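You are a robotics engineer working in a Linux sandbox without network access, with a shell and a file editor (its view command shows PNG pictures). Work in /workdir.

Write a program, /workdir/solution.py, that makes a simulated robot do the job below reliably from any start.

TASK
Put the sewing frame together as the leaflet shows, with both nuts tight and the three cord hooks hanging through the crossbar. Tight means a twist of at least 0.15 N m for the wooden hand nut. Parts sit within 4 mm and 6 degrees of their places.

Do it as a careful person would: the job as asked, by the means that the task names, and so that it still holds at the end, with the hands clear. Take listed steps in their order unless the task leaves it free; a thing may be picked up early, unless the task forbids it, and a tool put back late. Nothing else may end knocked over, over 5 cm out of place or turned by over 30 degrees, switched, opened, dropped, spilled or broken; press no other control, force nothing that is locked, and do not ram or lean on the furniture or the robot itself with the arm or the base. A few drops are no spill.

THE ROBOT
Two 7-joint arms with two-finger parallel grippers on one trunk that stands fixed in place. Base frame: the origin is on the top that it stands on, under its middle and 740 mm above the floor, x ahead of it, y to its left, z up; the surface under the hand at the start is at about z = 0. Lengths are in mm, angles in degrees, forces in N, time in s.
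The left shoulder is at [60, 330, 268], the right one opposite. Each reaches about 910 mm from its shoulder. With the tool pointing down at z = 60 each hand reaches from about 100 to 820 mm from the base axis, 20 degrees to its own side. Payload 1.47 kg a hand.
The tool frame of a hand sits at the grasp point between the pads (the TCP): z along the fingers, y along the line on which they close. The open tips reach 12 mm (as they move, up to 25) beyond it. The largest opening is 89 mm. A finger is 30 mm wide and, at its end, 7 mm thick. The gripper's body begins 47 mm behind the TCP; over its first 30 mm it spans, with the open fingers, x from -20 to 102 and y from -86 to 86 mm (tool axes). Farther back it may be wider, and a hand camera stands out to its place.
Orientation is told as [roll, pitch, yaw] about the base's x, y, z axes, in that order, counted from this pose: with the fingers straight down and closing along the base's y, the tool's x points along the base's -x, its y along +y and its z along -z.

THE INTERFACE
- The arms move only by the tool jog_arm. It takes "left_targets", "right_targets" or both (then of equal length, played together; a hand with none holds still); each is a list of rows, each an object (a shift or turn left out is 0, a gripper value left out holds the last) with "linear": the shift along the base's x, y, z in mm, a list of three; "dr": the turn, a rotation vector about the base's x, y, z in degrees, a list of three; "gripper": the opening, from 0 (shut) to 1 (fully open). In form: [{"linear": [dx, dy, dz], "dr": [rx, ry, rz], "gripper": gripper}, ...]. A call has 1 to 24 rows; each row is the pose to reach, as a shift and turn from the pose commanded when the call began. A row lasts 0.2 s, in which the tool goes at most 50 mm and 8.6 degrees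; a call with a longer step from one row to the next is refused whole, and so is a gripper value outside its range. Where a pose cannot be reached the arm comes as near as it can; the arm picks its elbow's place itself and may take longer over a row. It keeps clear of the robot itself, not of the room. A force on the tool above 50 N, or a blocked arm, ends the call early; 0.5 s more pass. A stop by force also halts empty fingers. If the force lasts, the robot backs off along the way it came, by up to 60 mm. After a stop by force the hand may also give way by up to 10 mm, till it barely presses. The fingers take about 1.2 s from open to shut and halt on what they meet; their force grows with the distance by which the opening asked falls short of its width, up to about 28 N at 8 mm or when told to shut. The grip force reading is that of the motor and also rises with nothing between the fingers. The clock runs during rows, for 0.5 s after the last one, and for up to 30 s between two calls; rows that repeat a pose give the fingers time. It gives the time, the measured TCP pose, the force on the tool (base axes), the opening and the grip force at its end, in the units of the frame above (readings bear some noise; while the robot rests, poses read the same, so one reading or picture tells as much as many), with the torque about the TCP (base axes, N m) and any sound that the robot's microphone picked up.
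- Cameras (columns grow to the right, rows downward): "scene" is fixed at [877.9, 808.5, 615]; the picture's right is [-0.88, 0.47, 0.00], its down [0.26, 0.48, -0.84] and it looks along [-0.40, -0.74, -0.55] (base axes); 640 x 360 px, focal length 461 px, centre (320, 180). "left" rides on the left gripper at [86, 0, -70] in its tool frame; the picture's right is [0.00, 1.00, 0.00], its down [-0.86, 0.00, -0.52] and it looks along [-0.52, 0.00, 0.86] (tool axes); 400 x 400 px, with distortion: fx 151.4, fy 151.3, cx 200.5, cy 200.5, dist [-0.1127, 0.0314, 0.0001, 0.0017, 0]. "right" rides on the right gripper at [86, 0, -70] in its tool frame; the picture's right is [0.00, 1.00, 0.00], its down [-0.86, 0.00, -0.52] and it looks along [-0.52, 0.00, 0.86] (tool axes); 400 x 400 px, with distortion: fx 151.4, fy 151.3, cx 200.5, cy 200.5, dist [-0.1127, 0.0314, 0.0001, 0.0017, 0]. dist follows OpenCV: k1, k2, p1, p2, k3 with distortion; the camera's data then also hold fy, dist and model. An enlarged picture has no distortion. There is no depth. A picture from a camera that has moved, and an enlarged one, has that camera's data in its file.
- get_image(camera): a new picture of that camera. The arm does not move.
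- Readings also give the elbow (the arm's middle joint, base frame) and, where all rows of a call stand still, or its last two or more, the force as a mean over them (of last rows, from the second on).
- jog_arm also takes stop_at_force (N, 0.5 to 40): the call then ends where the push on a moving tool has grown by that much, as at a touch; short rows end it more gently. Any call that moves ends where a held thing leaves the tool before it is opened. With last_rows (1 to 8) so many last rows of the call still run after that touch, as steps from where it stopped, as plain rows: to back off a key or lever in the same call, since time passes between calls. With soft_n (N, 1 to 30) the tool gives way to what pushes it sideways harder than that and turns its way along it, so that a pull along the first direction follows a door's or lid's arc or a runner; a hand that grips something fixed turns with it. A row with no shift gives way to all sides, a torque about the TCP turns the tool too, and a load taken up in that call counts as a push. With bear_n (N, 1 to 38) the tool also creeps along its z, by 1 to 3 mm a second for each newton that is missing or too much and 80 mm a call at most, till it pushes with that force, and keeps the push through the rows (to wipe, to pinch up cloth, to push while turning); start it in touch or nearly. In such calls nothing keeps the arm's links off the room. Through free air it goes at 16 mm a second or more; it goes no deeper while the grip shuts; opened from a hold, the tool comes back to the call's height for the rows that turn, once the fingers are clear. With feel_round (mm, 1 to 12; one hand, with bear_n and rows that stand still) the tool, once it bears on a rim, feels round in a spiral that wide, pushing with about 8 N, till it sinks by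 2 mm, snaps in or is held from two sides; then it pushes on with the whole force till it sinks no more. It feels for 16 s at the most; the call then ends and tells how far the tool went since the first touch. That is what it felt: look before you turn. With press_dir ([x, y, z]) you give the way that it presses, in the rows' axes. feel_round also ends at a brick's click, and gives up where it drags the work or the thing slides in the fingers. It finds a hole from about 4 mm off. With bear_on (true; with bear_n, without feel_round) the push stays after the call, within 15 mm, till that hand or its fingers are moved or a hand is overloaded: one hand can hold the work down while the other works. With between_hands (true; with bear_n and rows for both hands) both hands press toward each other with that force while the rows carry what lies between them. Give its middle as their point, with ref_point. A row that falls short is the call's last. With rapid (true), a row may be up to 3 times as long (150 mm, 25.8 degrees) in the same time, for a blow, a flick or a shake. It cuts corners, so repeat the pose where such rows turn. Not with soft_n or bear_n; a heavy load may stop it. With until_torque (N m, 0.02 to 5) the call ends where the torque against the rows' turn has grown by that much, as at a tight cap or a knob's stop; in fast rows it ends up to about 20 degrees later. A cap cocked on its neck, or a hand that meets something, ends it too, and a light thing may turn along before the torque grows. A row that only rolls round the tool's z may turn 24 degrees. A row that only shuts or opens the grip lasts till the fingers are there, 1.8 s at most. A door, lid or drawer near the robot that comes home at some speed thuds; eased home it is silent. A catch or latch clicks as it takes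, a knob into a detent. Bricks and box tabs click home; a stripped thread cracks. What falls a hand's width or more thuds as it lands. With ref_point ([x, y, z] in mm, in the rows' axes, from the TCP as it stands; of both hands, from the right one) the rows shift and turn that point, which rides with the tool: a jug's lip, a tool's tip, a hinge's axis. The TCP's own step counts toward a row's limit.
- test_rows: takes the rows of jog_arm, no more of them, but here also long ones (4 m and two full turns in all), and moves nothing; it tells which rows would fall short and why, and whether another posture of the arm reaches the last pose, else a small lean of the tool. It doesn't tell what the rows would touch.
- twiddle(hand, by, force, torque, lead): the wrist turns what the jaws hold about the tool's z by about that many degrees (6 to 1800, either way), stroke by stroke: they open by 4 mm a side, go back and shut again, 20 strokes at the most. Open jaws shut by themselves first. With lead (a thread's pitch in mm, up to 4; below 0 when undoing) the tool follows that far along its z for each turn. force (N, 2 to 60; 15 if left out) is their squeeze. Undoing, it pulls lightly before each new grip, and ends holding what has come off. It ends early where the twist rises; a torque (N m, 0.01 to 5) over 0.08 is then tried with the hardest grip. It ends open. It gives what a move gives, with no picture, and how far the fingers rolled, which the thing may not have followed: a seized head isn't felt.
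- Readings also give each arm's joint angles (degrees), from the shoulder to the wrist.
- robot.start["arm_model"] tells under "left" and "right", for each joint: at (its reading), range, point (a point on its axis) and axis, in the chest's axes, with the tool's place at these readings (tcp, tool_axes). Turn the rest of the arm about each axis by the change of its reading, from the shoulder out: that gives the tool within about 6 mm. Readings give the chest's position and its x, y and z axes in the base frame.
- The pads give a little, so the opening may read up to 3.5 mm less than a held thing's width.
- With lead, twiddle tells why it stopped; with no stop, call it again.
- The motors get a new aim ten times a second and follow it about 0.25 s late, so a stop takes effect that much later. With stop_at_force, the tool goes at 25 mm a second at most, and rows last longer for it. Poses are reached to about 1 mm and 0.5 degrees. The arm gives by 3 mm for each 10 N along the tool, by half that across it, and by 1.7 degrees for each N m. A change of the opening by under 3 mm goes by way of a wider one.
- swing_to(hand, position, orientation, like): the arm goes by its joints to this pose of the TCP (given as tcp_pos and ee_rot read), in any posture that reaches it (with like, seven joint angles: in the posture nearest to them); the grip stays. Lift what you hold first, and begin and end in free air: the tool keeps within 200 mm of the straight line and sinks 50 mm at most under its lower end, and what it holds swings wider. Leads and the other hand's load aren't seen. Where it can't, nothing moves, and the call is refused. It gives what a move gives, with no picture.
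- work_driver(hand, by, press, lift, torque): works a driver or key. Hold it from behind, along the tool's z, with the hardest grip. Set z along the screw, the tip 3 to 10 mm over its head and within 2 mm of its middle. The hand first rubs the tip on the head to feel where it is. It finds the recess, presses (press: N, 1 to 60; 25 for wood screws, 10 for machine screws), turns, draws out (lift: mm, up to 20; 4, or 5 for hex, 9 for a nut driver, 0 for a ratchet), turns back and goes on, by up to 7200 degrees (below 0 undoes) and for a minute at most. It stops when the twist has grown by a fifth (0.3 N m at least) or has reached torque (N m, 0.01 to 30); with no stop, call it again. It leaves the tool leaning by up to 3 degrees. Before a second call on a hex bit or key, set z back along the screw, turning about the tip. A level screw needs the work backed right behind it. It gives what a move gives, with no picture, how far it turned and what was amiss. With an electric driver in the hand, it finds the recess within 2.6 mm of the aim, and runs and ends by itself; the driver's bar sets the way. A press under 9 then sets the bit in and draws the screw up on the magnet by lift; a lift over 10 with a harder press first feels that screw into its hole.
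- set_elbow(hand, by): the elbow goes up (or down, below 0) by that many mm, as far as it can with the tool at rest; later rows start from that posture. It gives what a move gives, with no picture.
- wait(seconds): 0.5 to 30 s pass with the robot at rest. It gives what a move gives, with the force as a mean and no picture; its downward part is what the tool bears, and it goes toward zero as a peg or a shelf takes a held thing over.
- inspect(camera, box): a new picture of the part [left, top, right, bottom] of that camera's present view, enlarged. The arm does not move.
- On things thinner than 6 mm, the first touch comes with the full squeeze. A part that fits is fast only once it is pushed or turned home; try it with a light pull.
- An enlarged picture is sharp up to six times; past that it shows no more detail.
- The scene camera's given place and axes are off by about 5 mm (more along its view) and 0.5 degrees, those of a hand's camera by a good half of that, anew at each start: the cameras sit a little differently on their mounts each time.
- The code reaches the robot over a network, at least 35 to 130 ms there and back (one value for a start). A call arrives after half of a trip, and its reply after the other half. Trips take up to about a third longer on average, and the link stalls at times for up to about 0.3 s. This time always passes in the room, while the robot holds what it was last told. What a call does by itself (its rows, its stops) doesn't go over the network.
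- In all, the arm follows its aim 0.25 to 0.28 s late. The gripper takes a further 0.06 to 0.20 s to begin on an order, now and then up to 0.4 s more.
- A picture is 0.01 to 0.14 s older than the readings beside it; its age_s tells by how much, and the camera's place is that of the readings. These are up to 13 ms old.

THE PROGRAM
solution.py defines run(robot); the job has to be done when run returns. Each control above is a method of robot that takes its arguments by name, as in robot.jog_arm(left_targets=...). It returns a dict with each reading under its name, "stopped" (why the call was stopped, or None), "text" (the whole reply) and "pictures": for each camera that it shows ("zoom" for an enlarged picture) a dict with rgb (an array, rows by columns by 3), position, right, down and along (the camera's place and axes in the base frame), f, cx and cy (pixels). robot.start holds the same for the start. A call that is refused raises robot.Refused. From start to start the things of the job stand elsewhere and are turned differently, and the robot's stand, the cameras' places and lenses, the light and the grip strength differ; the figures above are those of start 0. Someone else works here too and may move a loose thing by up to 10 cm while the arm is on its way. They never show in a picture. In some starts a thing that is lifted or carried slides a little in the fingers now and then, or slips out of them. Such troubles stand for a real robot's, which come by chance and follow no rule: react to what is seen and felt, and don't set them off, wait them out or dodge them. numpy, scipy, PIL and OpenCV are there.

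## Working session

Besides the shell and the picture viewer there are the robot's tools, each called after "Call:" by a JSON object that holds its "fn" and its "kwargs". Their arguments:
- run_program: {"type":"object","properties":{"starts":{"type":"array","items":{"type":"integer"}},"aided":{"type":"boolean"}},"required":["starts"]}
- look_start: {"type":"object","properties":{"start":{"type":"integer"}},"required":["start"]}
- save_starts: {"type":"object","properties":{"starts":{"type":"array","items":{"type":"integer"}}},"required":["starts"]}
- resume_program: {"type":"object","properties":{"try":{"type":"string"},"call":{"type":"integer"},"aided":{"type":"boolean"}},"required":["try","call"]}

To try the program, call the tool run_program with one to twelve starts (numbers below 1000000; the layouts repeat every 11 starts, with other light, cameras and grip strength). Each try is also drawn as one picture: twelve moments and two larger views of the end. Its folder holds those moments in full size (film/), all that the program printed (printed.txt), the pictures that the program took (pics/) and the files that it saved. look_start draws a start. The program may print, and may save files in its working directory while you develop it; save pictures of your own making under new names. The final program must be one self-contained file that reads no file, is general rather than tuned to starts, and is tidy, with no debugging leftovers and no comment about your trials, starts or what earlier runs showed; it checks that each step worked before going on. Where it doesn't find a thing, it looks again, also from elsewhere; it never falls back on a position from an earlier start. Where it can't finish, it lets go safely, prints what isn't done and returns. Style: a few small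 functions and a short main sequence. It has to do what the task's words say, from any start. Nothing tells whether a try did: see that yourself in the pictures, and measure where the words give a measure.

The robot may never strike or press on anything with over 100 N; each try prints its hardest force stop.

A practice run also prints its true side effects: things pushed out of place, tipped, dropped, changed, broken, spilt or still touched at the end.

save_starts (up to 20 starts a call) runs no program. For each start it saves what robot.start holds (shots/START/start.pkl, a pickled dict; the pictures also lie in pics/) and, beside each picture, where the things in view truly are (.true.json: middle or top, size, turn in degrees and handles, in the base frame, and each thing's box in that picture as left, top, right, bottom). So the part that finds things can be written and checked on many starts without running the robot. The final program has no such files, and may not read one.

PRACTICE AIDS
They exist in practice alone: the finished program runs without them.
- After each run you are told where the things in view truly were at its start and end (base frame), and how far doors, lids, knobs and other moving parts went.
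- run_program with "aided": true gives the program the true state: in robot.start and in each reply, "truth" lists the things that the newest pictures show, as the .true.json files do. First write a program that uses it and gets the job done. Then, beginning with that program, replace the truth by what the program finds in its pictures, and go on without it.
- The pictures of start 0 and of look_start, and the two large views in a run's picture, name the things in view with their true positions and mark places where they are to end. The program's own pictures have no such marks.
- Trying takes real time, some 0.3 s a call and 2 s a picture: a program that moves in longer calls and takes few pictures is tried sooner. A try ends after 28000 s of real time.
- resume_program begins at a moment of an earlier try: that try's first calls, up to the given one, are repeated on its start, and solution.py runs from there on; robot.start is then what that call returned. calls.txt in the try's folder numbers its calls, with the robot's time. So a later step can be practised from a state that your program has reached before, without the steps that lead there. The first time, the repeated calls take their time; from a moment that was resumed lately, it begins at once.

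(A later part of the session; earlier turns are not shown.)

Call:
{"fn": "run_program", "kwargs": {"starts": [2,4,6,11,12,13,14,15,16,17,18,19], "aided": true}}

```text
start 2: the program ran to its end; ended at 347 s after 218 calls; force stops 0; side effects: none; picture: runs/015_start2/film.png
truly, at the start (base frame, mm): upright middle [388.0, -258.0, 121.0], turned 90.0 degrees; upright middle [388.0, -178.0, 121.0], turned 90.0 degrees; collar middle [513.0, -258.0, 18.0], turned 90.0 degrees; collar middle [513.0, -178.0, 18.0], turned 90.0 degrees; crossbar middle [538.0, 27.0, 27.0], turned 90.0 degrees; cord hook middle [353.0, 227.0, 57.0], turned 90.0 degrees; cord hook middle [353.0, 272.0, 57.0], turned 90.0 degrees; cord hook middle [353.0, 317.0, 57.0], turned 90.0 degrees; fence strip middle [538.0, 272.0, 23.0], turned 90.0 degrees; wooden hand nut middle [453.0, 232.0, 20.0], turned 90.0 degrees; wooden hand nut middle [453.0, 312.0, 20.0], turned 90.0 degrees; frame bed middle [398.0, 27.0, 30.0], turned 90.0 degrees; leaflet middle [171.0, 10.0, 133.0], turned 87.0 degrees; green work board middle [448.0, 27.0, 38.0], turned 90.0 degrees
truly, at the end (base frame, mm): upright middle [433.0, -85.0, 125.0], turned 91.0 degrees; upright middle [326.0, 193.0, 38.0], turned 67.0 degrees; collar middle [513.0, -258.0, 18.0], turned 90.0 degrees; collar middle [433.0, 138.0, 54.0], turned 100.0 degrees; crossbar middle [538.0, 27.0, 27.0], turned 90.0 degrees; cord hook middle [353.0, 227.0, 57.0], turned 90.0 degrees; cord hook middle [353.0, 272.0, 57.0], turned 90.0 degrees; cord hook middle [353.0, 317.0, 57.0], turned 90.0 degrees; fence strip middle [433.0, 27.0, 50.0], turned 90.0 degrees; wooden hand nut middle [453.0, 232.0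, 20.0], turned 90.0 degrees; wooden hand nut middle [453.0, 312.0, 20.0], turned 90.0 degrees; frame bed middle [398.0, 27.0, 30.0], turned 90.0 degrees
Trying again: the collar does not sit in its place
Trying again: the collar is nowhere to be seen
Trying again: the collar is nowhere to be seen
Trying again: the collar is nowhere to be seen
Trying again: the collar is nowhere to be seen
.name} could not be put in its place")
<run_path>.Trouble: the collar could not be put in its place

end 347.4

start 4: the program ran to its end; ended at 365 s after 253 calls; force stops 0; side effects: sewing post1 is still touched; picture: runs/015_start4/film.png
truly, at the start (base frame, mm): upright middle [388.0, -258.0, 121.0], turned 90.0 degrees; upright middle [388.0, -178.0, 121.0], turned 90.0 degrees; collar middle [513.0, -258.0, 18.0], turned 90.0 degrees; collar middle [513.0, -178.0, 18.0], turned 90.0 degrees; crossbar middle [538.0, 27.0, 27.0], turned 90.0 degrees; cord hook middle [353.0, 227.0, 57.0], turned 90.0 degrees; cord hook middle [353.0, 272.0, 57.0], turned 90.0 degrees; cord hook middle [353.0, 317.0, 57.0], turned 90.0 degrees; fence strip middle [538.0, 272.0, 23.0], turned 90.0 degrees; wooden hand nut middle [453.0, 232.0, 20.0], turned 90.0 degrees; wooden hand nut middle [453.0, 312.0, 20.0], turned 90.0 degrees; frame bed middle [398.0, 27.0, 30.0], turned 90.0 degrees; leaflet middle [173.0, 7.0, 133.0], turned 91.0 degrees; green work board middle [448.0, 27.0, 38.0], turned 90.0 degrees
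truly, at the end (base frame, mm): upright middle [388.0, -258.0, 121.0], turned 90.0 degrees; upright middle [432.0, 141.0, 195.0], turned 88.0 degrees; collar middle [513.0, -258.0, 18.0], turned 90.0 degrees; collar middle [513.0, -178.0, 18.0], turned 90.0 degrees; crossbar middle [538.0, 27.0, 27.0], turned 90.0 degrees; cord hook middle [353.0, 227.0, 57.0], turned 90.0 degrees; cord hook middle [353.0, 272.0, 57.0], turned 90.0 degrees; cord hook middle [353.0, 317.0, 57.0], turned 90.0 degrees; fence strip middle [433.0, 28.0, 50.0], turned 90.0 degrees; wooden hand nut middle [453.0, 232.0, 20.0], turned 90.0 degrees; wooden hand nut middle [453.0, 312.0, 20.0], turned 90.0 degrees; frame bed middle [398.0, 27.0, 30.0], turned 90.0 degrees; green work board middle [448.0, 27.0, 38.0], turned 90.0 degrees; leaflet middle [173.0, 7.0, 133.0], turned 91.0 degrees; blue paste cloth middle [267.0, 670.0, 27.0]
Trying again: the upright does not go into its place
Trying again: the upright does not go into its place
Trying again: the upright does not go into its place
Trying again: the upright does not go into its place
Trying again: the upright does not go into its place
name} could not be put in its place")
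<run_path>.Trouble: the upright could not be put in its place

end 365.0

start 6: the program ran to its end; ended at 350 s after 190 calls; force stops 0; side effects: none; picture: runs/015_start6/film.png
truly, at the start (base frame, mm): upright middle [388.0, -258.0, 121.0], turned 90.0 degrees; upright middle [388.0, -178.0, 121.0], turned 90.0 degrees; collar middle [513.0, -258.0, 18.0], turned 90.0 degrees; collar middle [513.0, -178.0, 18.0], turned 90.0 degrees; crossbar middle [538.0, 27.0, 27.0], turned 90.0 degrees; cord hook middle [353.0, 227.0, 57.0], turned 90.0 degrees; cord hook middle [353.0, 272.0, 57.0], turned 90.0 degrees; cord hook middle [353.0, 317.0, 57.0], turned 90.0 degrees; fence strip middle [538.0, 272.0, 23.0], turned 90.0 degrees; wooden hand nut middle [453.0, 232.0, 20.0], turned 90.0 degrees; wooden hand nut middle [453.0, 312.0, 20.0], turned 90.0 degrees; frame bed middle [398.0, 27.0, 30.0], turned 90.0 degrees; green work board middle [448.0, 27.0, 38.0], turned 90.0 degrees; leaflet middle [168.0, 15.0, 133.0], turned 93.0 degrees
truly, at the end (base frame, mm): upright middle [470.0, -85.0, 117.0], turned 93.0 degrees; upright middle [433.0, 139.0, 125.0], turned 91.0 degrees; collar middle [513.0, -258.0, 18.0], turned 90.0 degrees; collar middle [513.0, -178.0, 18.0], turned 90.0 degrees; crossbar middle [538.0, 27.0, 27.0], turned 90.0 degrees; cord hook middle [353.0, 227.0, 57.0], turned 90.0 degrees; cord hook middle [353.0, 272.0, 57.0], turned 90.0 degrees; cord hook middle [353.0, 317.0, 57.0], turned 90.0 degrees; fence strip middle [433.0, 27.0, 50.0], turned 90.0 degrees; wooden hand nut middle [453.0, 232.0, 20.0], turned 90.0 degrees; wooden hand nut middle [453.0, 312.0, 20.0], turned 90.0 degrees;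 frame bed middle [398.0, 27.0, 30.0], turned 90.0 degrees; green work board middle [448.0, 27.0, 38.0], turned 90.0 degrees; leaflet middle [168.0, 15.0, 133.0], turned 93.0 degrees; blue paste cloth middle [268.0, 670.0, 27.0]
Trying again: the upright slipped out of the fingers
Trying again: the upright is nowhere to be seen
Trying again: the upright is nowhere to be seen
Trying again: the upright is nowhere to be seen
Trying again: the upright is nowhere to be seen
name} could not be put in its place")
<run_path>.Trouble: the upright could not be put in its place

end 350.2

start 11: the program ran to its end; ended at 299 s after 164 calls; force stops 0; side effects: none; picture: runs/015_start11/film.png
truly, at the start (base frame, mm): upright middle [388.0, -158.0, 121.0], turned 90.0 degrees; upright middle [388.0, -78.0, 121.0], turned 90.0 degrees; collar middle [513.0, -158.0, 18.0], turned 90.0 degrees; collar middle [513.0, -78.0, 18.0], turned 90.0 degrees; crossbar middle [538.0, 127.0, 27.0], turned 90.0 degrees; cord hook middle [353.0, 327.0, 57.0], turned 90.0 degrees; cord hook middle [353.0, 372.0, 57.0], turned 90.0 degrees; cord hook middle [353.0, 417.0, 57.0], turned 90.0 degrees; fence strip middle [538.0, 372.0, 23.0], turned 90.0 degrees; wooden hand nut middle [453.0, 332.0, 20.0], turned 90.0 degrees; wooden hand nut middle [453.0, 412.0, 20.0], turned 90.0 degrees; frame bed middle [398.0, 127.0, 30.0], turned 90.0 degrees; green work board middle [448.0, 127.0, 38.0], turned 90.0 degrees; leaflet middle [180.0, 4.0, 133.0], turned 90.0 degrees
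truly, at the end (base frame, mm): upright middle [388.0, -158.0, 121.0], turned 90.0 degrees; upright middle [433.0, 239.0, 125.0], turned 89.0 degrees; collar middle [513.0, -158.0, 18.0], turned 90.0 degrees; collar middle [513.0, -78.0, 18.0], turned 90.0 degrees; crossbar middle [538.0, 127.0, 27.0], turned 90.0 degrees; cord hook middle [353.0, 327.0, 57.0], turned 90.0 degrees; cord hook middle [353.0, 372.0, 57.0], turned 90.0 degrees; cord hook middle [353.0, 417.0, 57.0], turned 90.0 degrees; fence strip middle [433.0, 127.0, 50.0], turned 90.0 degrees; wooden hand nut middle [453.0, 332.0, 20.0], turned 90.0 degrees; wooden hand nut middle [453.0, 412.0, 20.0], turned 90.0 degrees; frame bed middle [398.0, 127.0, 30.0], turned 90.0 degrees
Trying again: the upright does not sit in its place
Trying again: the upright is nowhere to be seen
Trying again: the upright is nowhere to be seen
Trying again: the upright is nowhere to be seen
Trying again: the upright is nowhere to be seen
name} could not be put in its place")
<run_path>.Trouble: the upright could not be put in its place

end 299.2

start 12: the program ran to its end; ended at 871 s after 394 calls; force stops 0; side effects: none; picture: runs/015_start12/film.png
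truly, at the start (base frame, mm): upright middle [388.0, -358.0, 121.0], turned 90.0 degrees; upright middle [388.0, -278.0, 121.0], turned 90.0 degrees; collar middle [513.0, -358.0, 18.0], turned 90.0 degrees; collar middle [513.0, -278.0, 18.0], turned 90.0 degrees; crossbar middle [538.0, -73.0, 27.0], turned 90.0 degrees; cord hook middle [353.0, 127.0, 57.0], turned 90.0 degrees; cord hook middle [353.0, 172.0, 57.0], turned 90.0 degrees; cord hook middle [353.0, 217.0, 57.0], turned 90.0 degrees; fence strip middle [538.0, 172.0, 23.0], turned 90.0 degrees; wooden hand nut middle [453.0, 132.0, 20.0], turned 90.0 degrees; wooden hand nut middle [453.0, 212.0, 20.0], turned 90.0 degrees; leaflet middle [171.0, 26.0, 133.0], turned 90.0 degrees; frame bed middle [398.0, -73.0, 30.0], turned 90.0 degrees; green work board middle [448.0, -73.0, 38.0], turned 90.0 degrees
truly, at the end (base frame, mm): upright middle [433.0, -185.0, 125.0], turned 89.0 degrees; upright middle [434.0, 39.0, 125.0], turned 88.0 degrees; collar middle [433.0, -184.0, 188.0], turned 88.0 degrees; collar middle [433.0, 38.0, 188.0], turned 89.0 degrees; crossbar middle [433.0, -74.0, 201.0], turned 90.0 degrees; cord hook middle [435.0, -122.0, 189.0], turned 89.0 degrees; cord hook middle [434.0, -73.0, 189.0], turned 89.0 degrees; cord hook middle [432.0, -22.0, 189.0], turned 90.0 degrees; fence strip middle [433.0, -73.0, 50.0], turned 90.0 degrees; wooden hand nut middle [433.0, -185.0, 216.0], turned 135.0 degrees; wooden hand nut middle [434.0, 39.0, 216.0], turned 76.0 degrees; blue paste cloth middle [267.0, 570.0, 27.0]; rag tray middle [163.0, 582.0, 7.0], turned 90.0 degrees
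Trying again: the upright does not go into its place
end 871.1

start 13: the program ran to its end; ended at 902 s after 401 calls; force stops 0; side effects: none; picture: runs/015_start13/film.png
truly, at the start (base frame, mm): upright middle [388.0, -258.0, 121.0], turned 90.0 degrees; upright middle [388.0, -178.0, 121.0], turned 90.0 degrees; collar middle [513.0, -258.0, 18.0], turned 90.0 degrees; collar middle [513.0, -178.0, 18.0], turned 90.0 degrees; crossbar middle [538.0, 27.0, 27.0], turned 90.0 degrees; cord hook middle [353.0, 227.0, 57.0], turned 90.0 degrees; cord hook middle [353.0, 272.0, 57.0], turned 90.0 degrees; cord hook middle [353.0, 317.0, 57.0], turned 90.0 degrees; fence strip middle [538.0, 272.0, 23.0], turned 90.0 degrees; wooden hand nut middle [453.0, 232.0, 20.0], turned 90.0 degrees; wooden hand nut middle [453.0, 312.0, 20.0], turned 90.0 degrees; frame bed middle [398.0, 27.0, 30.0], turned 90.0 degrees; leaflet middle [171.0, 10.0, 133.0], turned 87.0 degrees; green work board middle [448.0, 27.0, 38.0], turned 90.0 degrees
truly, at the end (base frame, mm): upright middle [433.0, -85.0, 125.0], turned 89.0 degrees; upright middle [434.0, 139.0, 125.0], turned 88.0 degrees; collar middle [433.0, -85.0, 188.0], turned 96.0 degrees; collar middle [434.0, 139.0, 188.0], turned 90.0 degrees; crossbar middle [433.0, 26.0, 201.0], turned 89.0 degrees; cord hook middle [433.0, -24.0, 189.0], turned 89.0 degrees; cord hook middle [434.0, 25.0, 189.0], turned 89.0 degrees; cord hook middle [432.0, 74.0, 189.0], turned 88.0 degrees; fence strip middle [433.0, 27.0, 50.0], turned 90.0 degrees; wooden hand nut middle [433.0, -85.0, 216.0], turned 135.0 degrees; wooden hand nut middle [434.0, 139.0, 216.0], turned 76.0 degrees; blue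 paste cloth middle [267.0, 670.0, 27.0]
Trying again: the fence strip does not go into its place
end 901.6

start 14: the program ran to its end; ended at 830 s after 356 calls; force stops 0; side effects: none; picture: runs/015_start14/film.png
truly, at the start (base frame, mm): upright middle [388.0, -258.0, 121.0], turned 90.0 degrees; upright middle [388.0, -178.0, 121.0], turned 90.0 degrees; collar middle [513.0, -258.0, 18.0], turned 90.0 degrees; collar middle [513.0, -178.0, 18.0], turned 90.0 degrees; crossbar middle [538.0, 27.0, 27.0], turned 90.0 degrees; cord hook middle [353.0, 227.0, 57.0], turned 90.0 degrees; cord hook middle [353.0, 272.0, 57.0], turned 90.0 degrees; cord hook middle [353.0, 317.0, 57.0], turned 90.0 degrees; fence strip middle [538.0, 272.0, 23.0], turned 90.0 degrees; wooden hand nut middle [453.0, 232.0, 20.0], turned 90.0 degrees; wooden hand nut middle [453.0, 312.0, 20.0], turned 90.0 degrees; frame bed middle [398.0, 27.0, 30.0], turned 90.0 degrees; leaflet middle [175.0, 22.0, 133.0], turned 90.0 degrees; green work board middle [448.0, 27.0, 38.0], turned 90.0 degrees
truly, at the end (base frame, mm): upright middle [433.0, -85.0, 125.0], turned 89.0 degrees; upright middle [433.0, 139.0, 125.0], turned 88.0 degrees; collar middle [434.0, -85.0, 188.0], turned 87.0 degrees; collar middle [433.0, 139.0, 188.0], turned 90.0 degrees; crossbar middle [433.0, 27.0, 201.0], turned 90.0 degrees; cord hook middle [434.0, -24.0, 189.0], turned 89.0 degrees; cord hook middle [434.0, 27.0, 189.0], turned 90.0 degrees; cord hook middle [433.0, 76.0, 189.0], turned 89.0 degrees; fence strip middle [433.0, 28.0, 50.0], turned 90.0 degrees; wooden hand nut middle [433.0, -85.0, 216.0], turned 74.0 degrees; wooden hand nut middle [433.0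, 139.0, 216.0], turned 75.0 degrees; blue paste cloth middle [267.0, 670.0, 27.0]
end 830.3

start 15: the program ran to its end; ended at 325 s after 204 calls; force stops 0; side effects: none; picture: runs/015_start15/film.png
truly, at the start (base frame, mm): upright middle [388.0, -258.0, 121.0], turned 90.0 degrees; upright middle [388.0, -178.0, 121.0], turned 90.0 degrees; collar middle [513.0, -258.0, 18.0], turned 90.0 degrees; collar middle [513.0, -178.0, 18.0], turned 90.0 degrees; crossbar middle [538.0, 27.0, 27.0], turned 90.0 degrees; cord hook middle [353.0, 227.0, 57.0], turned 90.0 degrees; cord hook middle [353.0, 272.0, 57.0], turned 90.0 degrees; cord hook middle [353.0, 317.0, 57.0], turned 90.0 degrees; fence strip middle [538.0, 272.0, 23.0], turned 90.0 degrees; wooden hand nut middle [453.0, 232.0, 20.0], turned 90.0 degrees; wooden hand nut middle [453.0, 312.0, 20.0], turned 90.0 degrees; frame bed middle [398.0, 27.0, 30.0], turned 90.0 degrees; leaflet middle [173.0, 7.0, 133.0], turned 91.0 degrees; green work board middle [448.0, 27.0, 38.0], turned 90.0 degrees
truly, at the end (base frame, mm): upright middle [388.0, -258.0, 121.0], turned 90.0 degrees; upright middle [388.0, -178.0, 121.0], turned 90.0 degrees; collar middle [513.0, -258.0, 18.0], turned 90.0 degrees; collar middle [513.0, -178.0, 18.0], turned 90.0 degrees; crossbar middle [538.0, 27.0, 27.0], turned 90.0 degrees; cord hook middle [353.0, 227.0, 57.0], turned 90.0 degrees; cord hook middle [353.0, 272.0, 57.0], turned 90.0 degrees; cord hook middle [353.0, 317.0, 57.0], turned 90.0 degrees; fence strip middle [488.0, 218.0, 23.0], turned 93.0 degrees; wooden hand nut middle [452.0, 232.0, 20.0], turned 90.0 degrees; wooden hand nut middle [453.0, 312.0, 20.0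], turned 90.0 degrees; frame bed middle [398.0, 27.0, 30.0], turned 90.0 degrees; green work board middle [448.0, 27.0, 38.0], turned 90.0 degrees; leaflet middle [173.0, 7.0, 133.0], turned 91.0 degrees
Trying again: the fence strip could not be gripped
Trying again: the fence strip could not be gripped
Trying again: the fence strip could not be gripped
Trying again: the fence strip could not be gripped
Trying again: the fence strip could not be gripped
} could not be put in its place")
<run_path>.Trouble: the fence strip could not be put in its place

end 324.8

start 16: the program ran to its end; ended at 67 s after 49 calls; force stops 0; side effects: none; picture: runs/015_start16/film.png
truly, at the start (base frame, mm): upright middle [388.0, -358.0, 121.0], turned 90.0 degrees; upright middle [388.0, -278.0, 121.0], turned 90.0 degrees; collar middle [513.0, -358.0, 18.0], turned 90.0 degrees; collar middle [513.0, -278.0, 18.0], turned 90.0 degrees; crossbar middle [538.0, -73.0, 27.0], turned 90.0 degrees; cord hook middle [353.0, 127.0, 57.0], turned 90.0 degrees; cord hook middle [353.0, 172.0, 57.0], turned 90.0 degrees; cord hook middle [353.0, 217.0, 57.0], turned 90.0 degrees; fence strip middle [538.0, 172.0, 23.0], turned 90.0 degrees; wooden hand nut middle [453.0, 132.0, 20.0], turned 90.0 degrees; wooden hand nut middle [453.0, 212.0, 20.0], turned 90.0 degrees; frame bed middle [398.0, -73.0, 30.0], turned 90.0 degrees; green work board middle [448.0, -73.0, 38.0], turned 90.0 degrees; leaflet middle [185.0, 45.0, 133.0], turned 90.0 degrees
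truly, at the end (base frame, mm): upright middle [388.0, -358.0, 121.0], turned 90.0 degrees; upright middle [388.0, -278.0, 121.0], turned 90.0 degrees; collar middle [513.0, -358.0, 18.0], turned 90.0 degrees; collar middle [513.0, -278.0, 18.0], turned 90.0 degrees; crossbar middle [538.0, -73.0, 27.0], turned 90.0 degrees; cord hook middle [353.0, 127.0, 57.0], turned 90.0 degrees; cord hook middle [353.0, 172.0, 57.0], turned 90.0 degrees; cord hook middle [353.0, 217.0, 57.0], turned 90.0 degrees; fence strip middle [538.0, 172.0, 23.0], turned 90.0 degrees; wooden hand nut middle [453.0, 132.0, 20.0], turned 90.0 degrees; wooden hand nut middle [453.0, 212.0, 20.0], turned 90.0 degrees; blue paste cloth middle [267.0, 570.0, 27.0]; green work board middle [448.0, -73.0, 38.0], turned 90.0 degrees; frame bed middle [398.0, -73.0, 30.0], turned 90.0 degrees
survey
    raise Trouble("not found: " + ", ".join(missing))
<run_path>.Trouble: not found: upright

end 62.9

start 17: the program ran to its end; ended at 833 s after 357 calls; force stops 0; side effects: none; picture: runs/015_start17/film.png
truly, at the start (base frame, mm): upright middle [388.0, -258.0, 121.0], turned 90.0 degrees; upright middle [388.0, -178.0, 121.0], turned 90.0 degrees; collar middle [513.0, -258.0, 18.0], turned 90.0 degrees; collar middle [513.0, -178.0, 18.0], turned 90.0 degrees; crossbar middle [538.0, 27.0, 27.0], turned 90.0 degrees; cord hook middle [353.0, 227.0, 57.0], turned 90.0 degrees; cord hook middle [353.0, 272.0, 57.0], turned 90.0 degrees; cord hook middle [353.0, 317.0, 57.0], turned 90.0 degrees; fence strip middle [538.0, 272.0, 23.0], turned 90.0 degrees; wooden hand nut middle [453.0, 232.0, 20.0], turned 90.0 degrees; wooden hand nut middle [453.0, 312.0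, 20.0], turned 90.0 degrees; frame bed middle [398.0, 27.0, 30.0], turned 90.0 degrees; green work board middle [448.0, 27.0, 38.0], turned 90.0 degrees; leaflet middle [168.0, 15.0, 133.0], turned 93.0 degrees
truly, at the end (base frame, mm): upright middle [433.0, -85.0, 125.0], turned 89.0 degrees; upright middle [433.0, 139.0, 125.0], turned 88.0 degrees; collar middle [433.0, -85.0, 188.0], turned 87.0 degrees; collar middle [433.0, 139.0, 188.0], turned 88.0 degrees; crossbar middle [433.0, 27.0, 201.0], turned 90.0 degrees; cord hook middle [434.0, -23.0, 189.0], turned 88.0 degrees; cord hook middle [433.0, 28.0, 189.0], turned 94.0 degrees; cord hook middle [434.0, 76.0, 189.0], turned 89.0 degrees; fence strip middle [433.0, 27.0, 50.0], turned 90.0 degrees; wooden hand nut middle [433.0, -85.0, 216.0], turned 135.0 degrees; wooden hand nut middle [433.0, 139.0, 216.0], turned 75.0 degrees; blue paste cloth middle [268.0, 670.0, 27.0]
end 833.2

start 18: the program ran to its end; ended at 849 s after 398 calls; force stops 0; side effects: none; picture: runs/015_start18/film.png
truly, at the start (base frame, mm): upright middle [388.0, -358.0, 121.0], turned 90.0 degrees; upright middle [388.0, -278.0, 121.0], turned 90.0 degrees; collar middle [513.0, -358.0, 18.0], turned 90.0 degrees; collar middle [513.0, -278.0, 18.0], turned 90.0 degrees; crossbar middle [538.0, -73.0, 27.0], turned 90.0 degrees; cord hook middle [353.0, 127.0, 57.0], turned 90.0 degrees; cord hook middle [353.0, 172.0, 57.0], turned 90.0 degrees; cord hook middle [353.0, 217.0, 57.0], turned 90.0 degrees; fence strip middle [538.0, 172.0, 23.0], turned 90.0 degrees; wooden hand nut middle [453.0, 132.0, 20.0], turned 90.0 degrees; wooden hand nut middle [453.0, 212.0, 20.0], turned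 90.0 degrees; leaflet middle [161.0, 40.0, 133.0], turned 89.0 degrees; frame bed middle [398.0, -73.0, 30.0], turned 90.0 degrees; green work board middle [448.0, -73.0, 38.0], turned 90.0 degrees
truly, at the end (base frame, mm): upright middle [433.0, -185.0, 125.0], turned 90.0 degrees; upright middle [433.0, 39.0, 125.0], turned 88.0 degrees; collar middle [433.0, -185.0, 188.0], turned 88.0 degrees; collar middle [433.0, 39.0, 188.0], turned 90.0 degrees; crossbar middle [432.0, -73.0, 201.0], turned 90.0 degrees; cord hook middle [432.0, -125.0, 189.0], turned 89.0 degrees; cord hook middle [433.0, -74.0, 189.0], turned 90.0 degrees; cord hook middle [431.0, -21.0, 189.0], turned 89.0 degrees; fence strip middle [434.0, -73.0, 50.0], turned 90.0 degrees; wooden hand nut middle [433.0, -185.0, 216.0], turned 136.0 degrees; wooden hand nut middle [433.0, 39.0, 216.0], turned 76.0 degrees; blue paste cloth middle [268.0, 570.0, 27.0]; rag tray middle [163.0, 582.0, 7.0], turned 90.0 degrees; frame bed middle [398.0, -73.0, 30.0], turned 90.0 degrees
end 848.6

start 19: the program ran to its end; ended at 828 s after 355 calls; force stops 0; side effects: none; picture: runs/015_start19/film.png
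truly, at the start (base frame, mm): upright middle [388.0, -358.0, 121.0], turned 90.0 degrees; upright middle [388.0, -278.0, 121.0], turned 90.0 degrees; collar middle [513.0, -358.0, 18.0], turned 90.0 degrees; collar middle [513.0, -278.0, 18.0], turned 90.0 degrees; crossbar middle [538.0, -73.0, 27.0], turned 90.0 degrees; cord hook middle [353.0, 127.0, 57.0], turned 90.0 degrees; cord hook middle [353.0, 172.0, 57.0], turned 90.0 degrees; cord hook middle [353.0, 217.0, 57.0], turned 90.0 degrees; fence strip middle [538.0, 172.0, 23.0], turned 90.0 degrees; wooden hand nut middle [453.0, 132.0, 20.0], turned 90.0 degrees; wooden hand nut middle [453.0, 212.0, 20.0], turned 90.0 degrees; frame bed middle [398.0, -73.0, 30.0], turned 90.0 degrees; green work board middle [448.0, -73.0, 38.0], turned 90.0 degrees; leaflet middle [159.0, -23.0, 133.0], turned 90.0 degrees
truly, at the end (base frame, mm): upright middle [433.0, -185.0, 125.0], turned 89.0 degrees; upright middle [433.0, 39.0, 125.0], turned 89.0 degrees; collar middle [434.0, -185.0, 188.0], turned 88.0 degrees; collar middle [432.0, 39.0, 188.0], turned 88.0 degrees; crossbar middle [433.0, -73.0, 201.0], turned 90.0 degrees; cord hook middle [434.0, -123.0, 189.0], turned 89.0 degrees; cord hook middle [435.0, -72.0, 189.0], turned 94.0 degrees; cord hook middle [434.0, -24.0, 189.0], turned 88.0 degrees; fence strip middle [433.0, -73.0, 50.0], turned 90.0 degrees; wooden hand nut middle [433.0, -185.0, 216.0], turned 135.0 degrees; wooden hand nut middle [433.0, 39.0, 216.0], turned 76.0 degrees; blue paste cloth middle [267.0, 570.0, 27.0]; rag tray middle [163.0, 582.0, 7.0], turned 90.0 degrees; frame bed middle [398.0, -73.0, 30.0], turned 90.0 degrees
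end 828.4
```

```bash
cd /workdir; python dev/rep.py 15
```

```text
--- 2 347.4 fen upr!!F upr col!!F col col col col
    222.4 c142 v64 grasp collar 0.42 moved [ -2.1 -0. -1.6 0. -22.1 -0. ] w 34.8 yaw -0.0 TRUE-est [-0.2 0.9 2.9] yaw 15.0 tilt 0
    240.3 c156 v67 grasp collar 0.74 moved [ 1.3 0.1 -1.8 -0. 21.6 -0. ] w 34.8 yaw -0.1 TRUE-est [1. 0.7 0. ] yaw 14.0 tilt 22
    257.5 c168 v69 seat collar None [-0.5 -0.9 -0. -0. 0.1 -0. ] TRUE-est [ 1.4 1.4 -135. ] yaw 10.0 tilt 0
    260.0 c170 v70 seat collar None [ 0.4 -0.2 -0. 0.1 0. 0. ] TRUE-est [ 0.5 0.8 -135. ] yaw 10.0 tilt 0
    260.0 c170 v70 TROUBLE the collar does not sit in its place
    261.2 c171 v70 SEARCH collar [432.5 137.2 183.5] rpy[ 0.1 0. -0. ]
    286.8 c184 v75 TROUBLE the collar is nowhere to be seen
    288.5 c185 v75 SEARCH collar [432.5 137.2 183.5] rpy[ 0.1 0. -0. ]
    306.5 c195 v80 TROUBLE the collar is nowhere to be seen
    308.0 c196 v80 SEARCH collar [432.5 137.2 183.5] rpy[ 0.1 0. -0. ]
    326.0 c206 v85 TROUBLE the collar is nowhere to be seen
    327.7 c207 v85 SEARCH collar [432.5 137.2 183.5] rpy[ 0.1 0. -0. ]
    345.7 c217 v90 TROUBLE the collar is nowhere to be seen
    347.4 c218 v90 TROUBLE the collar could not be put in its place
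--- 4 365.0 fen!!F upr!!F!!F upr!!F!!F!!F upr!!F!!F upr!!F!!F!!F upr!!F!!F
    168.5 c97 v45 grasp upright 0.44 moved [ 2. 0. -4.1 0. -0.4 -2.3] w 11.4 yaw 2.2 TRUE-est [-3.4 0.2 -4.1] yaw 0.0 tilt 0
    186.3 c112 v49 grasp upright 0.53 moved [-0.5 0.2 0. -0.1 -0.2 0.7] w 11.4 yaw -1.1 TRUE-est [-3.7 0.3 -4.1] yaw -1.0 tilt 0
    200.4 c120 v49 TROUBLE the upright does not go into its place
    203.5 c126 v53 grasp upright 0.5 moved [-1. 0. 0. 0.1 -0.3 -7.4] w 11.4 yaw 7.1 TRUE-est [-3.2 0.1 -3.5] yaw 0.0 tilt 0
    219.3 c139 v57 grasp upright 0.51 moved [-1.2 0.1 0. -0. -0.4 -1.5] w 11.4 yaw 1.4 TRUE-est [-3.3 0.4 -3.8] yaw -6.0 tilt 0
    237.7 c154 v61 grasp upright 0.49 moved [-1.2 -0. 0. 0. -0.4 -1.4] w 11.4 yaw 1.1 TRUE-est [-2.8 0.3 -3.6] yaw -8.0 tilt 0
    249.8 c160 v61 TROUBLE the upright does not go into its place
    252.8 c166 v65 grasp upright 0.5 moved [-0.6 -0. -0. -0.3 -0.2 9.8] w 11.4 yaw -10.0 TRUE-est [-3. 0.3 -3.1] yaw -9.0 tilt 0
    267.0 c177 v69 grasp upright 0.44 moved [ -1. 0.3 -0. 0.3 -0.3 -10.7] w 11.4 yaw 10.3 TRUE-est [-3.5 0.1 -3.5] yaw 1.0 tilt 1
    282.3 c186 v69 TROUBLE the upright does not go into its place
    285.4 c192 v73 grasp upright 0.49 moved [-0.5 -0.1 -0. 0. -0.1 0.9] w 11.4 yaw -1.2 TRUE-est [-2.6 0.5 -2.9] yaw -9.0 tilt 0
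    303.7 c207 v77 grasp upright 0.44 moved [-0.6 -0.1 2.7 0.1 -0.2 -1.1] w 11.4 yaw 0.8 TRUE-est [-3.3 0.4 -3.2] yaw -8.0 tilt 0
    321.8 c222 v81 grasp upright 0.45 moved [-0.1 -0.1 3.1 -0.2 -0.1 6.6] w 11.4 yaw -7.0 TRUE-est [-2.1 0.7 -3.8] yaw -9.0 tilt 0
    332.8 c227 v81 TROUBLE the upright does not go into its place
--- 6 350.2 fen!!F upr! upr upr upr upr upr
    212.2 c124 v53 . jog r [] [433.8, -85.1, 251.6] F [0.0, -0.3, -0.1] stopped in row 6 (right hand): the held thing left the tool; the commanded pose is now the measured one
    213.8 c125 v53 TROUBLE the upright slipped out of the fingers
    215.1 c126 v53 SEARCH upright [435.1 -87.1 62.4] rpy[-0.3 -0.2 -0.2]
    224.6 c132 v56 PIN False upright [525.8 -93.8 16. ] rpy[0. 0. 0.] -> [435.1 -87.1 62.4] rpy[-0.3 -0.2 -0.2] TRUE-est [ 35.4 1.5 -50.4] yaw 3.0 tilt 6
    245.1 c142 v61 PIN False upright [ 448.1 -322.1 16. ] rpy[0. 0. 0.] -> [435.1 -87.1 62.4] rpy[-0.3 -0.2 -0.2] TRUE-est [ 35.4 1.5 -50.4] yaw 3.0 tilt 6
    250.6 c144 v62 TROUBLE the upright is nowhere to be seen
    253.2 c145 v62 SEARCH upright [435.1 -87.1 62.4] rpy[-0.3 -0.2 -0.2]
    264.1 c151 v65 PIN False upright [525.8 -92.3 12. ] rpy[0. 0. 0.] -> [435.1 -87.1 62.4] rpy[-0.3 -0.2 -0.2] TRUE-est [ 35.4 1.5 -50.4] yaw 3.0 tilt 6
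    282.9 c159 v69 TROUBLE the upright is nowhere to be seen
    285.3 c160 v69 SEARCH upright [435.1 -87.1 62.4] rpy[-0.3 -0.2 -0.2]
    307.4 c170 v74 TROUBLE the upright is nowhere to be seen
    310.1 c171 v74 SEARCH upright [435.1 -87.1 62.4] rpy[-0.3 -0.2 -0.2]
    321.2 c177 v77 PIN False upright [525.7 -96. 12. ] rpy[0. 0. 0.] -> [435.1 -87.1 62.4] rpy[-0.3 -0.2 -0.2] TRUE-est [ 35.4 1.5 -50.4] yaw 3.0 tilt 6
    329.4 c181 v79 PIN False upright [525.7 -96.3 16. ] rpy[0. 0. 0.] -> [435.1 -87.1 62.4] rpy[-0.3 -0.2 -0.2] TRUE-est [ 35.4 1.5 -50.4] yaw 3.0 tilt 6
--- 11 299.2 fen!!F upr upr upr upr upr
    96.8 c51 v30 mount scene False [0.0, 0.0, 0.0, 0.0, 0.0, 0.0]
    111.3 c61 v35 grasp fence strip 0.41 moved [ 0.2 -0. 0. -0. 0.7 -0.2] w 12.0 yaw 0.3 TRUE-est [-0.2 -0.7 0.4] yaw 0.0 tilt 0
    124.4 c71 v38 grasp fence strip 0.41 moved [-0.8 -0. 0.2 -0. -2.2 -0.1] w 12.0 yaw 0.6 TRUE-est [0.3 0.6 1.2] yaw 1.0 tilt 3
    154.4 c92 v46 grasp upright 0.39 moved [-0.4 0. -0. 0.1 -0.2 -1.4] w 11.5 yaw 1.7 TRUE-est [ 0.5 -1. 0.3] yaw 0.0 tilt 0
    167.0 c100 v48 seat upright None [-0. -0.4 -0. 0. 0.1 -0. ] TRUE-est [ 0.2 -0.6 0. ] yaw -1.0 tilt 0
    169.4 c103 v50 seat upright None [-0.1 -0.6 -0. -0. 0.2 -0. ] TRUE-est [ 0.2 -0.5 0. ] yaw -1.0 tilt 0
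    169.4 c103 v50 TROUBLE the upright does not sit in its place
    170.8 c104 v50 SEARCH upright [432.5 239.5 20. ] rpy[-0. 0.2 0.1]
    191.9 c114 v55 TROUBLE the upright is nowhere to be seen
    194.7 c115 v55 SEARCH upright [432.5 239.5 20. ] rpy[-0. 0.2 0.1]
    216.3 c125 v60 TROUBLE the upright is nowhere to be seen
    219.1 c126 v60 SEARCH upright [432.5 239.5 20. ] rpy[-0. 0.2 0.1]
    230.2 c132 v63 PIN False upright [307.2 239.2 0. ] rpy[0. 0. 0.] -> [432.5 239.5 20. ] rpy[-0. 0.2 0.1] TRUE-est [ 0.2 -0.5 0. ] yaw -1.0 tilt 0
    248.3 c140 v67 TROUBLE the upright is nowhere to be seen
--- 12 871.1 fen! upr!! upr!!F!!F upr!!F col col cro han han cor! cor cor
    192.8 c113 v51 grasp upright 0.22 moved [ 2.2 -0.4 21.2 -0. -0.2 -0.2] w 11.6 yaw -0.8 TRUE-est [ -3. -0.3 -11.6] yaw 0.0 tilt 1
    207.5 c126 v55 grasp upright 0.56 moved [-6.8 0.7 10.2 -0.3 -1.4 -0.7] w 11.6 yaw -0.6 TRUE-est [ 0.2 -0.2 -0.6] yaw 0.0 tilt 2
    221.4 c134 v55 TROUBLE the upright does not go into its place
    224.5 c140 v59 grasp upright 0.64 moved [-1.3 1.2 0. -0.5 -0.2 7.7] w 11.6 yaw -8.8 TRUE-est [-0.6 -0.3 0.5] yaw 0.0 tilt 0
    241.7 c154 v63 grasp upright 0.62 moved [ 1. 1. -1.5 -0.1 -0.3 -7.1] w 11.6 yaw 6.0 TRUE-est [-0.5 -0.6 0.1] yaw 7.0 tilt 0
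--- 13 901.6 fen!!F!!F fen upr upr col col cro han han cor cor cor
    143.5 c80 v37 TROUBLE the fence strip does not go into its place
    144.8 c81 v37 PUTBACK
    294.5 c179 v67 MISS r collar 15 [ 516.3 -257.2 12. ] -0.0
    294.5 c179 v67 SEARCH collar [ 516.3 -257.2 12. ] rpy[0. 0. 0.]
    304.5 c185 v70 PIN True collar [ 451.4 -241.2 12. ] rpy[0. 0. 0.] -> [ 451.5 -240.8 12.2] rpy[ 0. 0. -0.] TRUE-est [ 0.5 -0.2 0.3] yaw 1.0 tilt 0
    864.0 c379 v110 MISS l frame bed 8 [398.1 27.2 12. ] -0.1
    870.5 c383 v112 MISS l frame bed 8 [397.8 27.3 12. ] 0.0
    876.9 c387 v114 MISS l frame bed 8 [398.1 27.3 12. ] -0.0
--- 14 830.3 fen upr upr col col cro han han cor cor cor
    304.3 c181 v73 MISS l hand nut 10 [452.4 232. 12. ] -0.4
    306.1 c183 v74 MISS l hand nut 15 [452.4 232. 12. ] -0.4
    306.1 c183 v74 SEARCH hand nut [452.4 232. 12. ] rpy[ 0. 0. -0.4]
    317.6 c189 v77 PIN True hand nut [507.1 271.2 12. ] rpy[ 0. 0. 45.9] -> [506.8 271.3 11.8] rpy[ 0. 0. 47.6] TRUE-est [1.2 0.7 0.2] yaw -12.0 tilt 0
    789.8 c331 v104 MISS l frame bed 8 [397.1 27.3 12. ] -0.1
    796.4 c335 v106 MISS l frame bed 8 [397.1 26.8 12. ] -0.1
    802.9 c339 v108 MISS l frame bed 8 [397.2 27.3 12. ] -0.1
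--- 15 324.8 fen fen fen fen fen
    105.1 c53 v31 MISS l fence strip 10 [537.7 272.7 12. ] 0.1
    107.1 c55 v32 MISS l fence strip 15 [537.7 272.7 12. ] 0.1
    107.1 c55 v32 SEARCH fence strip [537.7 272.7 12. ] rpy[0. 0. 0.1]
    120.1 c61 v35 PIN True fence strip [487.7 218.2 12. ] rpy[0. 0. 3.] -> [487. 218.2 11.3] rpy[0. 0. 3.1] TRUE-est [ 1. -0.2 0.7] yaw 3.0 tilt 0
    142.1 c79 v41 TROUBLE the fence strip could not be gripped
    143.3 c80 v41 SEARCH fence strip [487.2 217.8 11.3] rpy[0. 0. 3.1]
    155.9 c86 v44 PIN True fence strip [487.5 217.8 12. ] rpy[0. 0. 2.9] -> [487.1 218. 11.4] rpy[0. 0. 3.1] TRUE-est [0.9 0. 0.6] yaw 3.0 tilt 0
    187.3 c110 v52 TROUBLE the fence strip could not be gripped
    188.3 c111 v52 SEARCH fence strip [487.3 218.3 11.4] rpy[0. 0. 3.1]
    201.1 c117 v55 PIN True fence strip [487.4 217.8 12. ] rpy[0. 0. 2.9] -> [487.2 218.2 11.6] rpy[0. 0. 3.] TRUE-est [ 0.8 -0.2 0.4] yaw 3.0 tilt 0
    232.6 c141 v63 TROUBLE the fence strip could not be gripped
    233.6 c142 v63 SEARCH fence strip [487.4 218.1 11.6] rpy[0. 0. 3.1]
    246.4 c148 v66 PIN True fence strip [487.4 217.6 12. ] rpy[0. 0. 2.9] -> [487.3 218.1 11.4] rpy[0. 0. 3.1] TRUE-est [ 0.7 -0.1 0.6] yaw 3.0 tilt 0
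    278.2 c172 v74 TROUBLE the fence strip could not be gripped
--- 16 62.9 
    45.6 c31 v23 MISS l upright 20 [329.7 222.7 16. ] -0.2
    62.9 c49 v37 TROUBLE not found: upright
--- 17 833.2 fen upr! upr!!F col col cro han han cor cor cor
    205.2 c121 v54 grasp upright 0.64 moved [-3.4 0.3 -1.2 -0.5 -1.4 1.3] w 11.5 yaw -2.9 TRUE-est [-0.4 0.1 -1.1] yaw -1.0 tilt 1
--- 18 848.6 fen!!F! upr upr!!F col col cro han han cor cor cor
    226.3 c151 v69 grasp upright 0.66 moved [-4.6 0.4 0.2 -0.1 -1.5 -0.1] w 11.6 yaw 0.5 TRUE-est [ 0.9 0.4 -1.6] yaw 1.0 tilt 2
    811.5 c375 v117 MISS l frame bed 8 [397.6 -72. 12. ] -0.3
    817.8 c379 v119 MISS l frame bed 8 [394.9 -72.3 12. ] 0.5
    824.0 c383 v121 MISS l frame bed 8 [397.7 -72.5 12. ] -0.2
--- 19 828.4 fen!! upr! upr col col cro han han cor cor cor
    748.5 c308 v93 grasp cord hook 0.7 moved [-2.2 0. 3.6 -0.1 -1. 3.7] w 19.3 yaw -3.7 TRUE-est [1.6 1.1 0.6] yaw 0.0 tilt 0
    791.1 c334 v98 MISS l frame bed 8 [396.9 -72.2 12. ] 0.0
    797.6 c338 v100 MISS l frame bed 8 [397.1 -72.5 12. ] 0.0
    804.2 c342 v102 MISS l frame bed 8 [397. -72.5 12. ] 0.0
```

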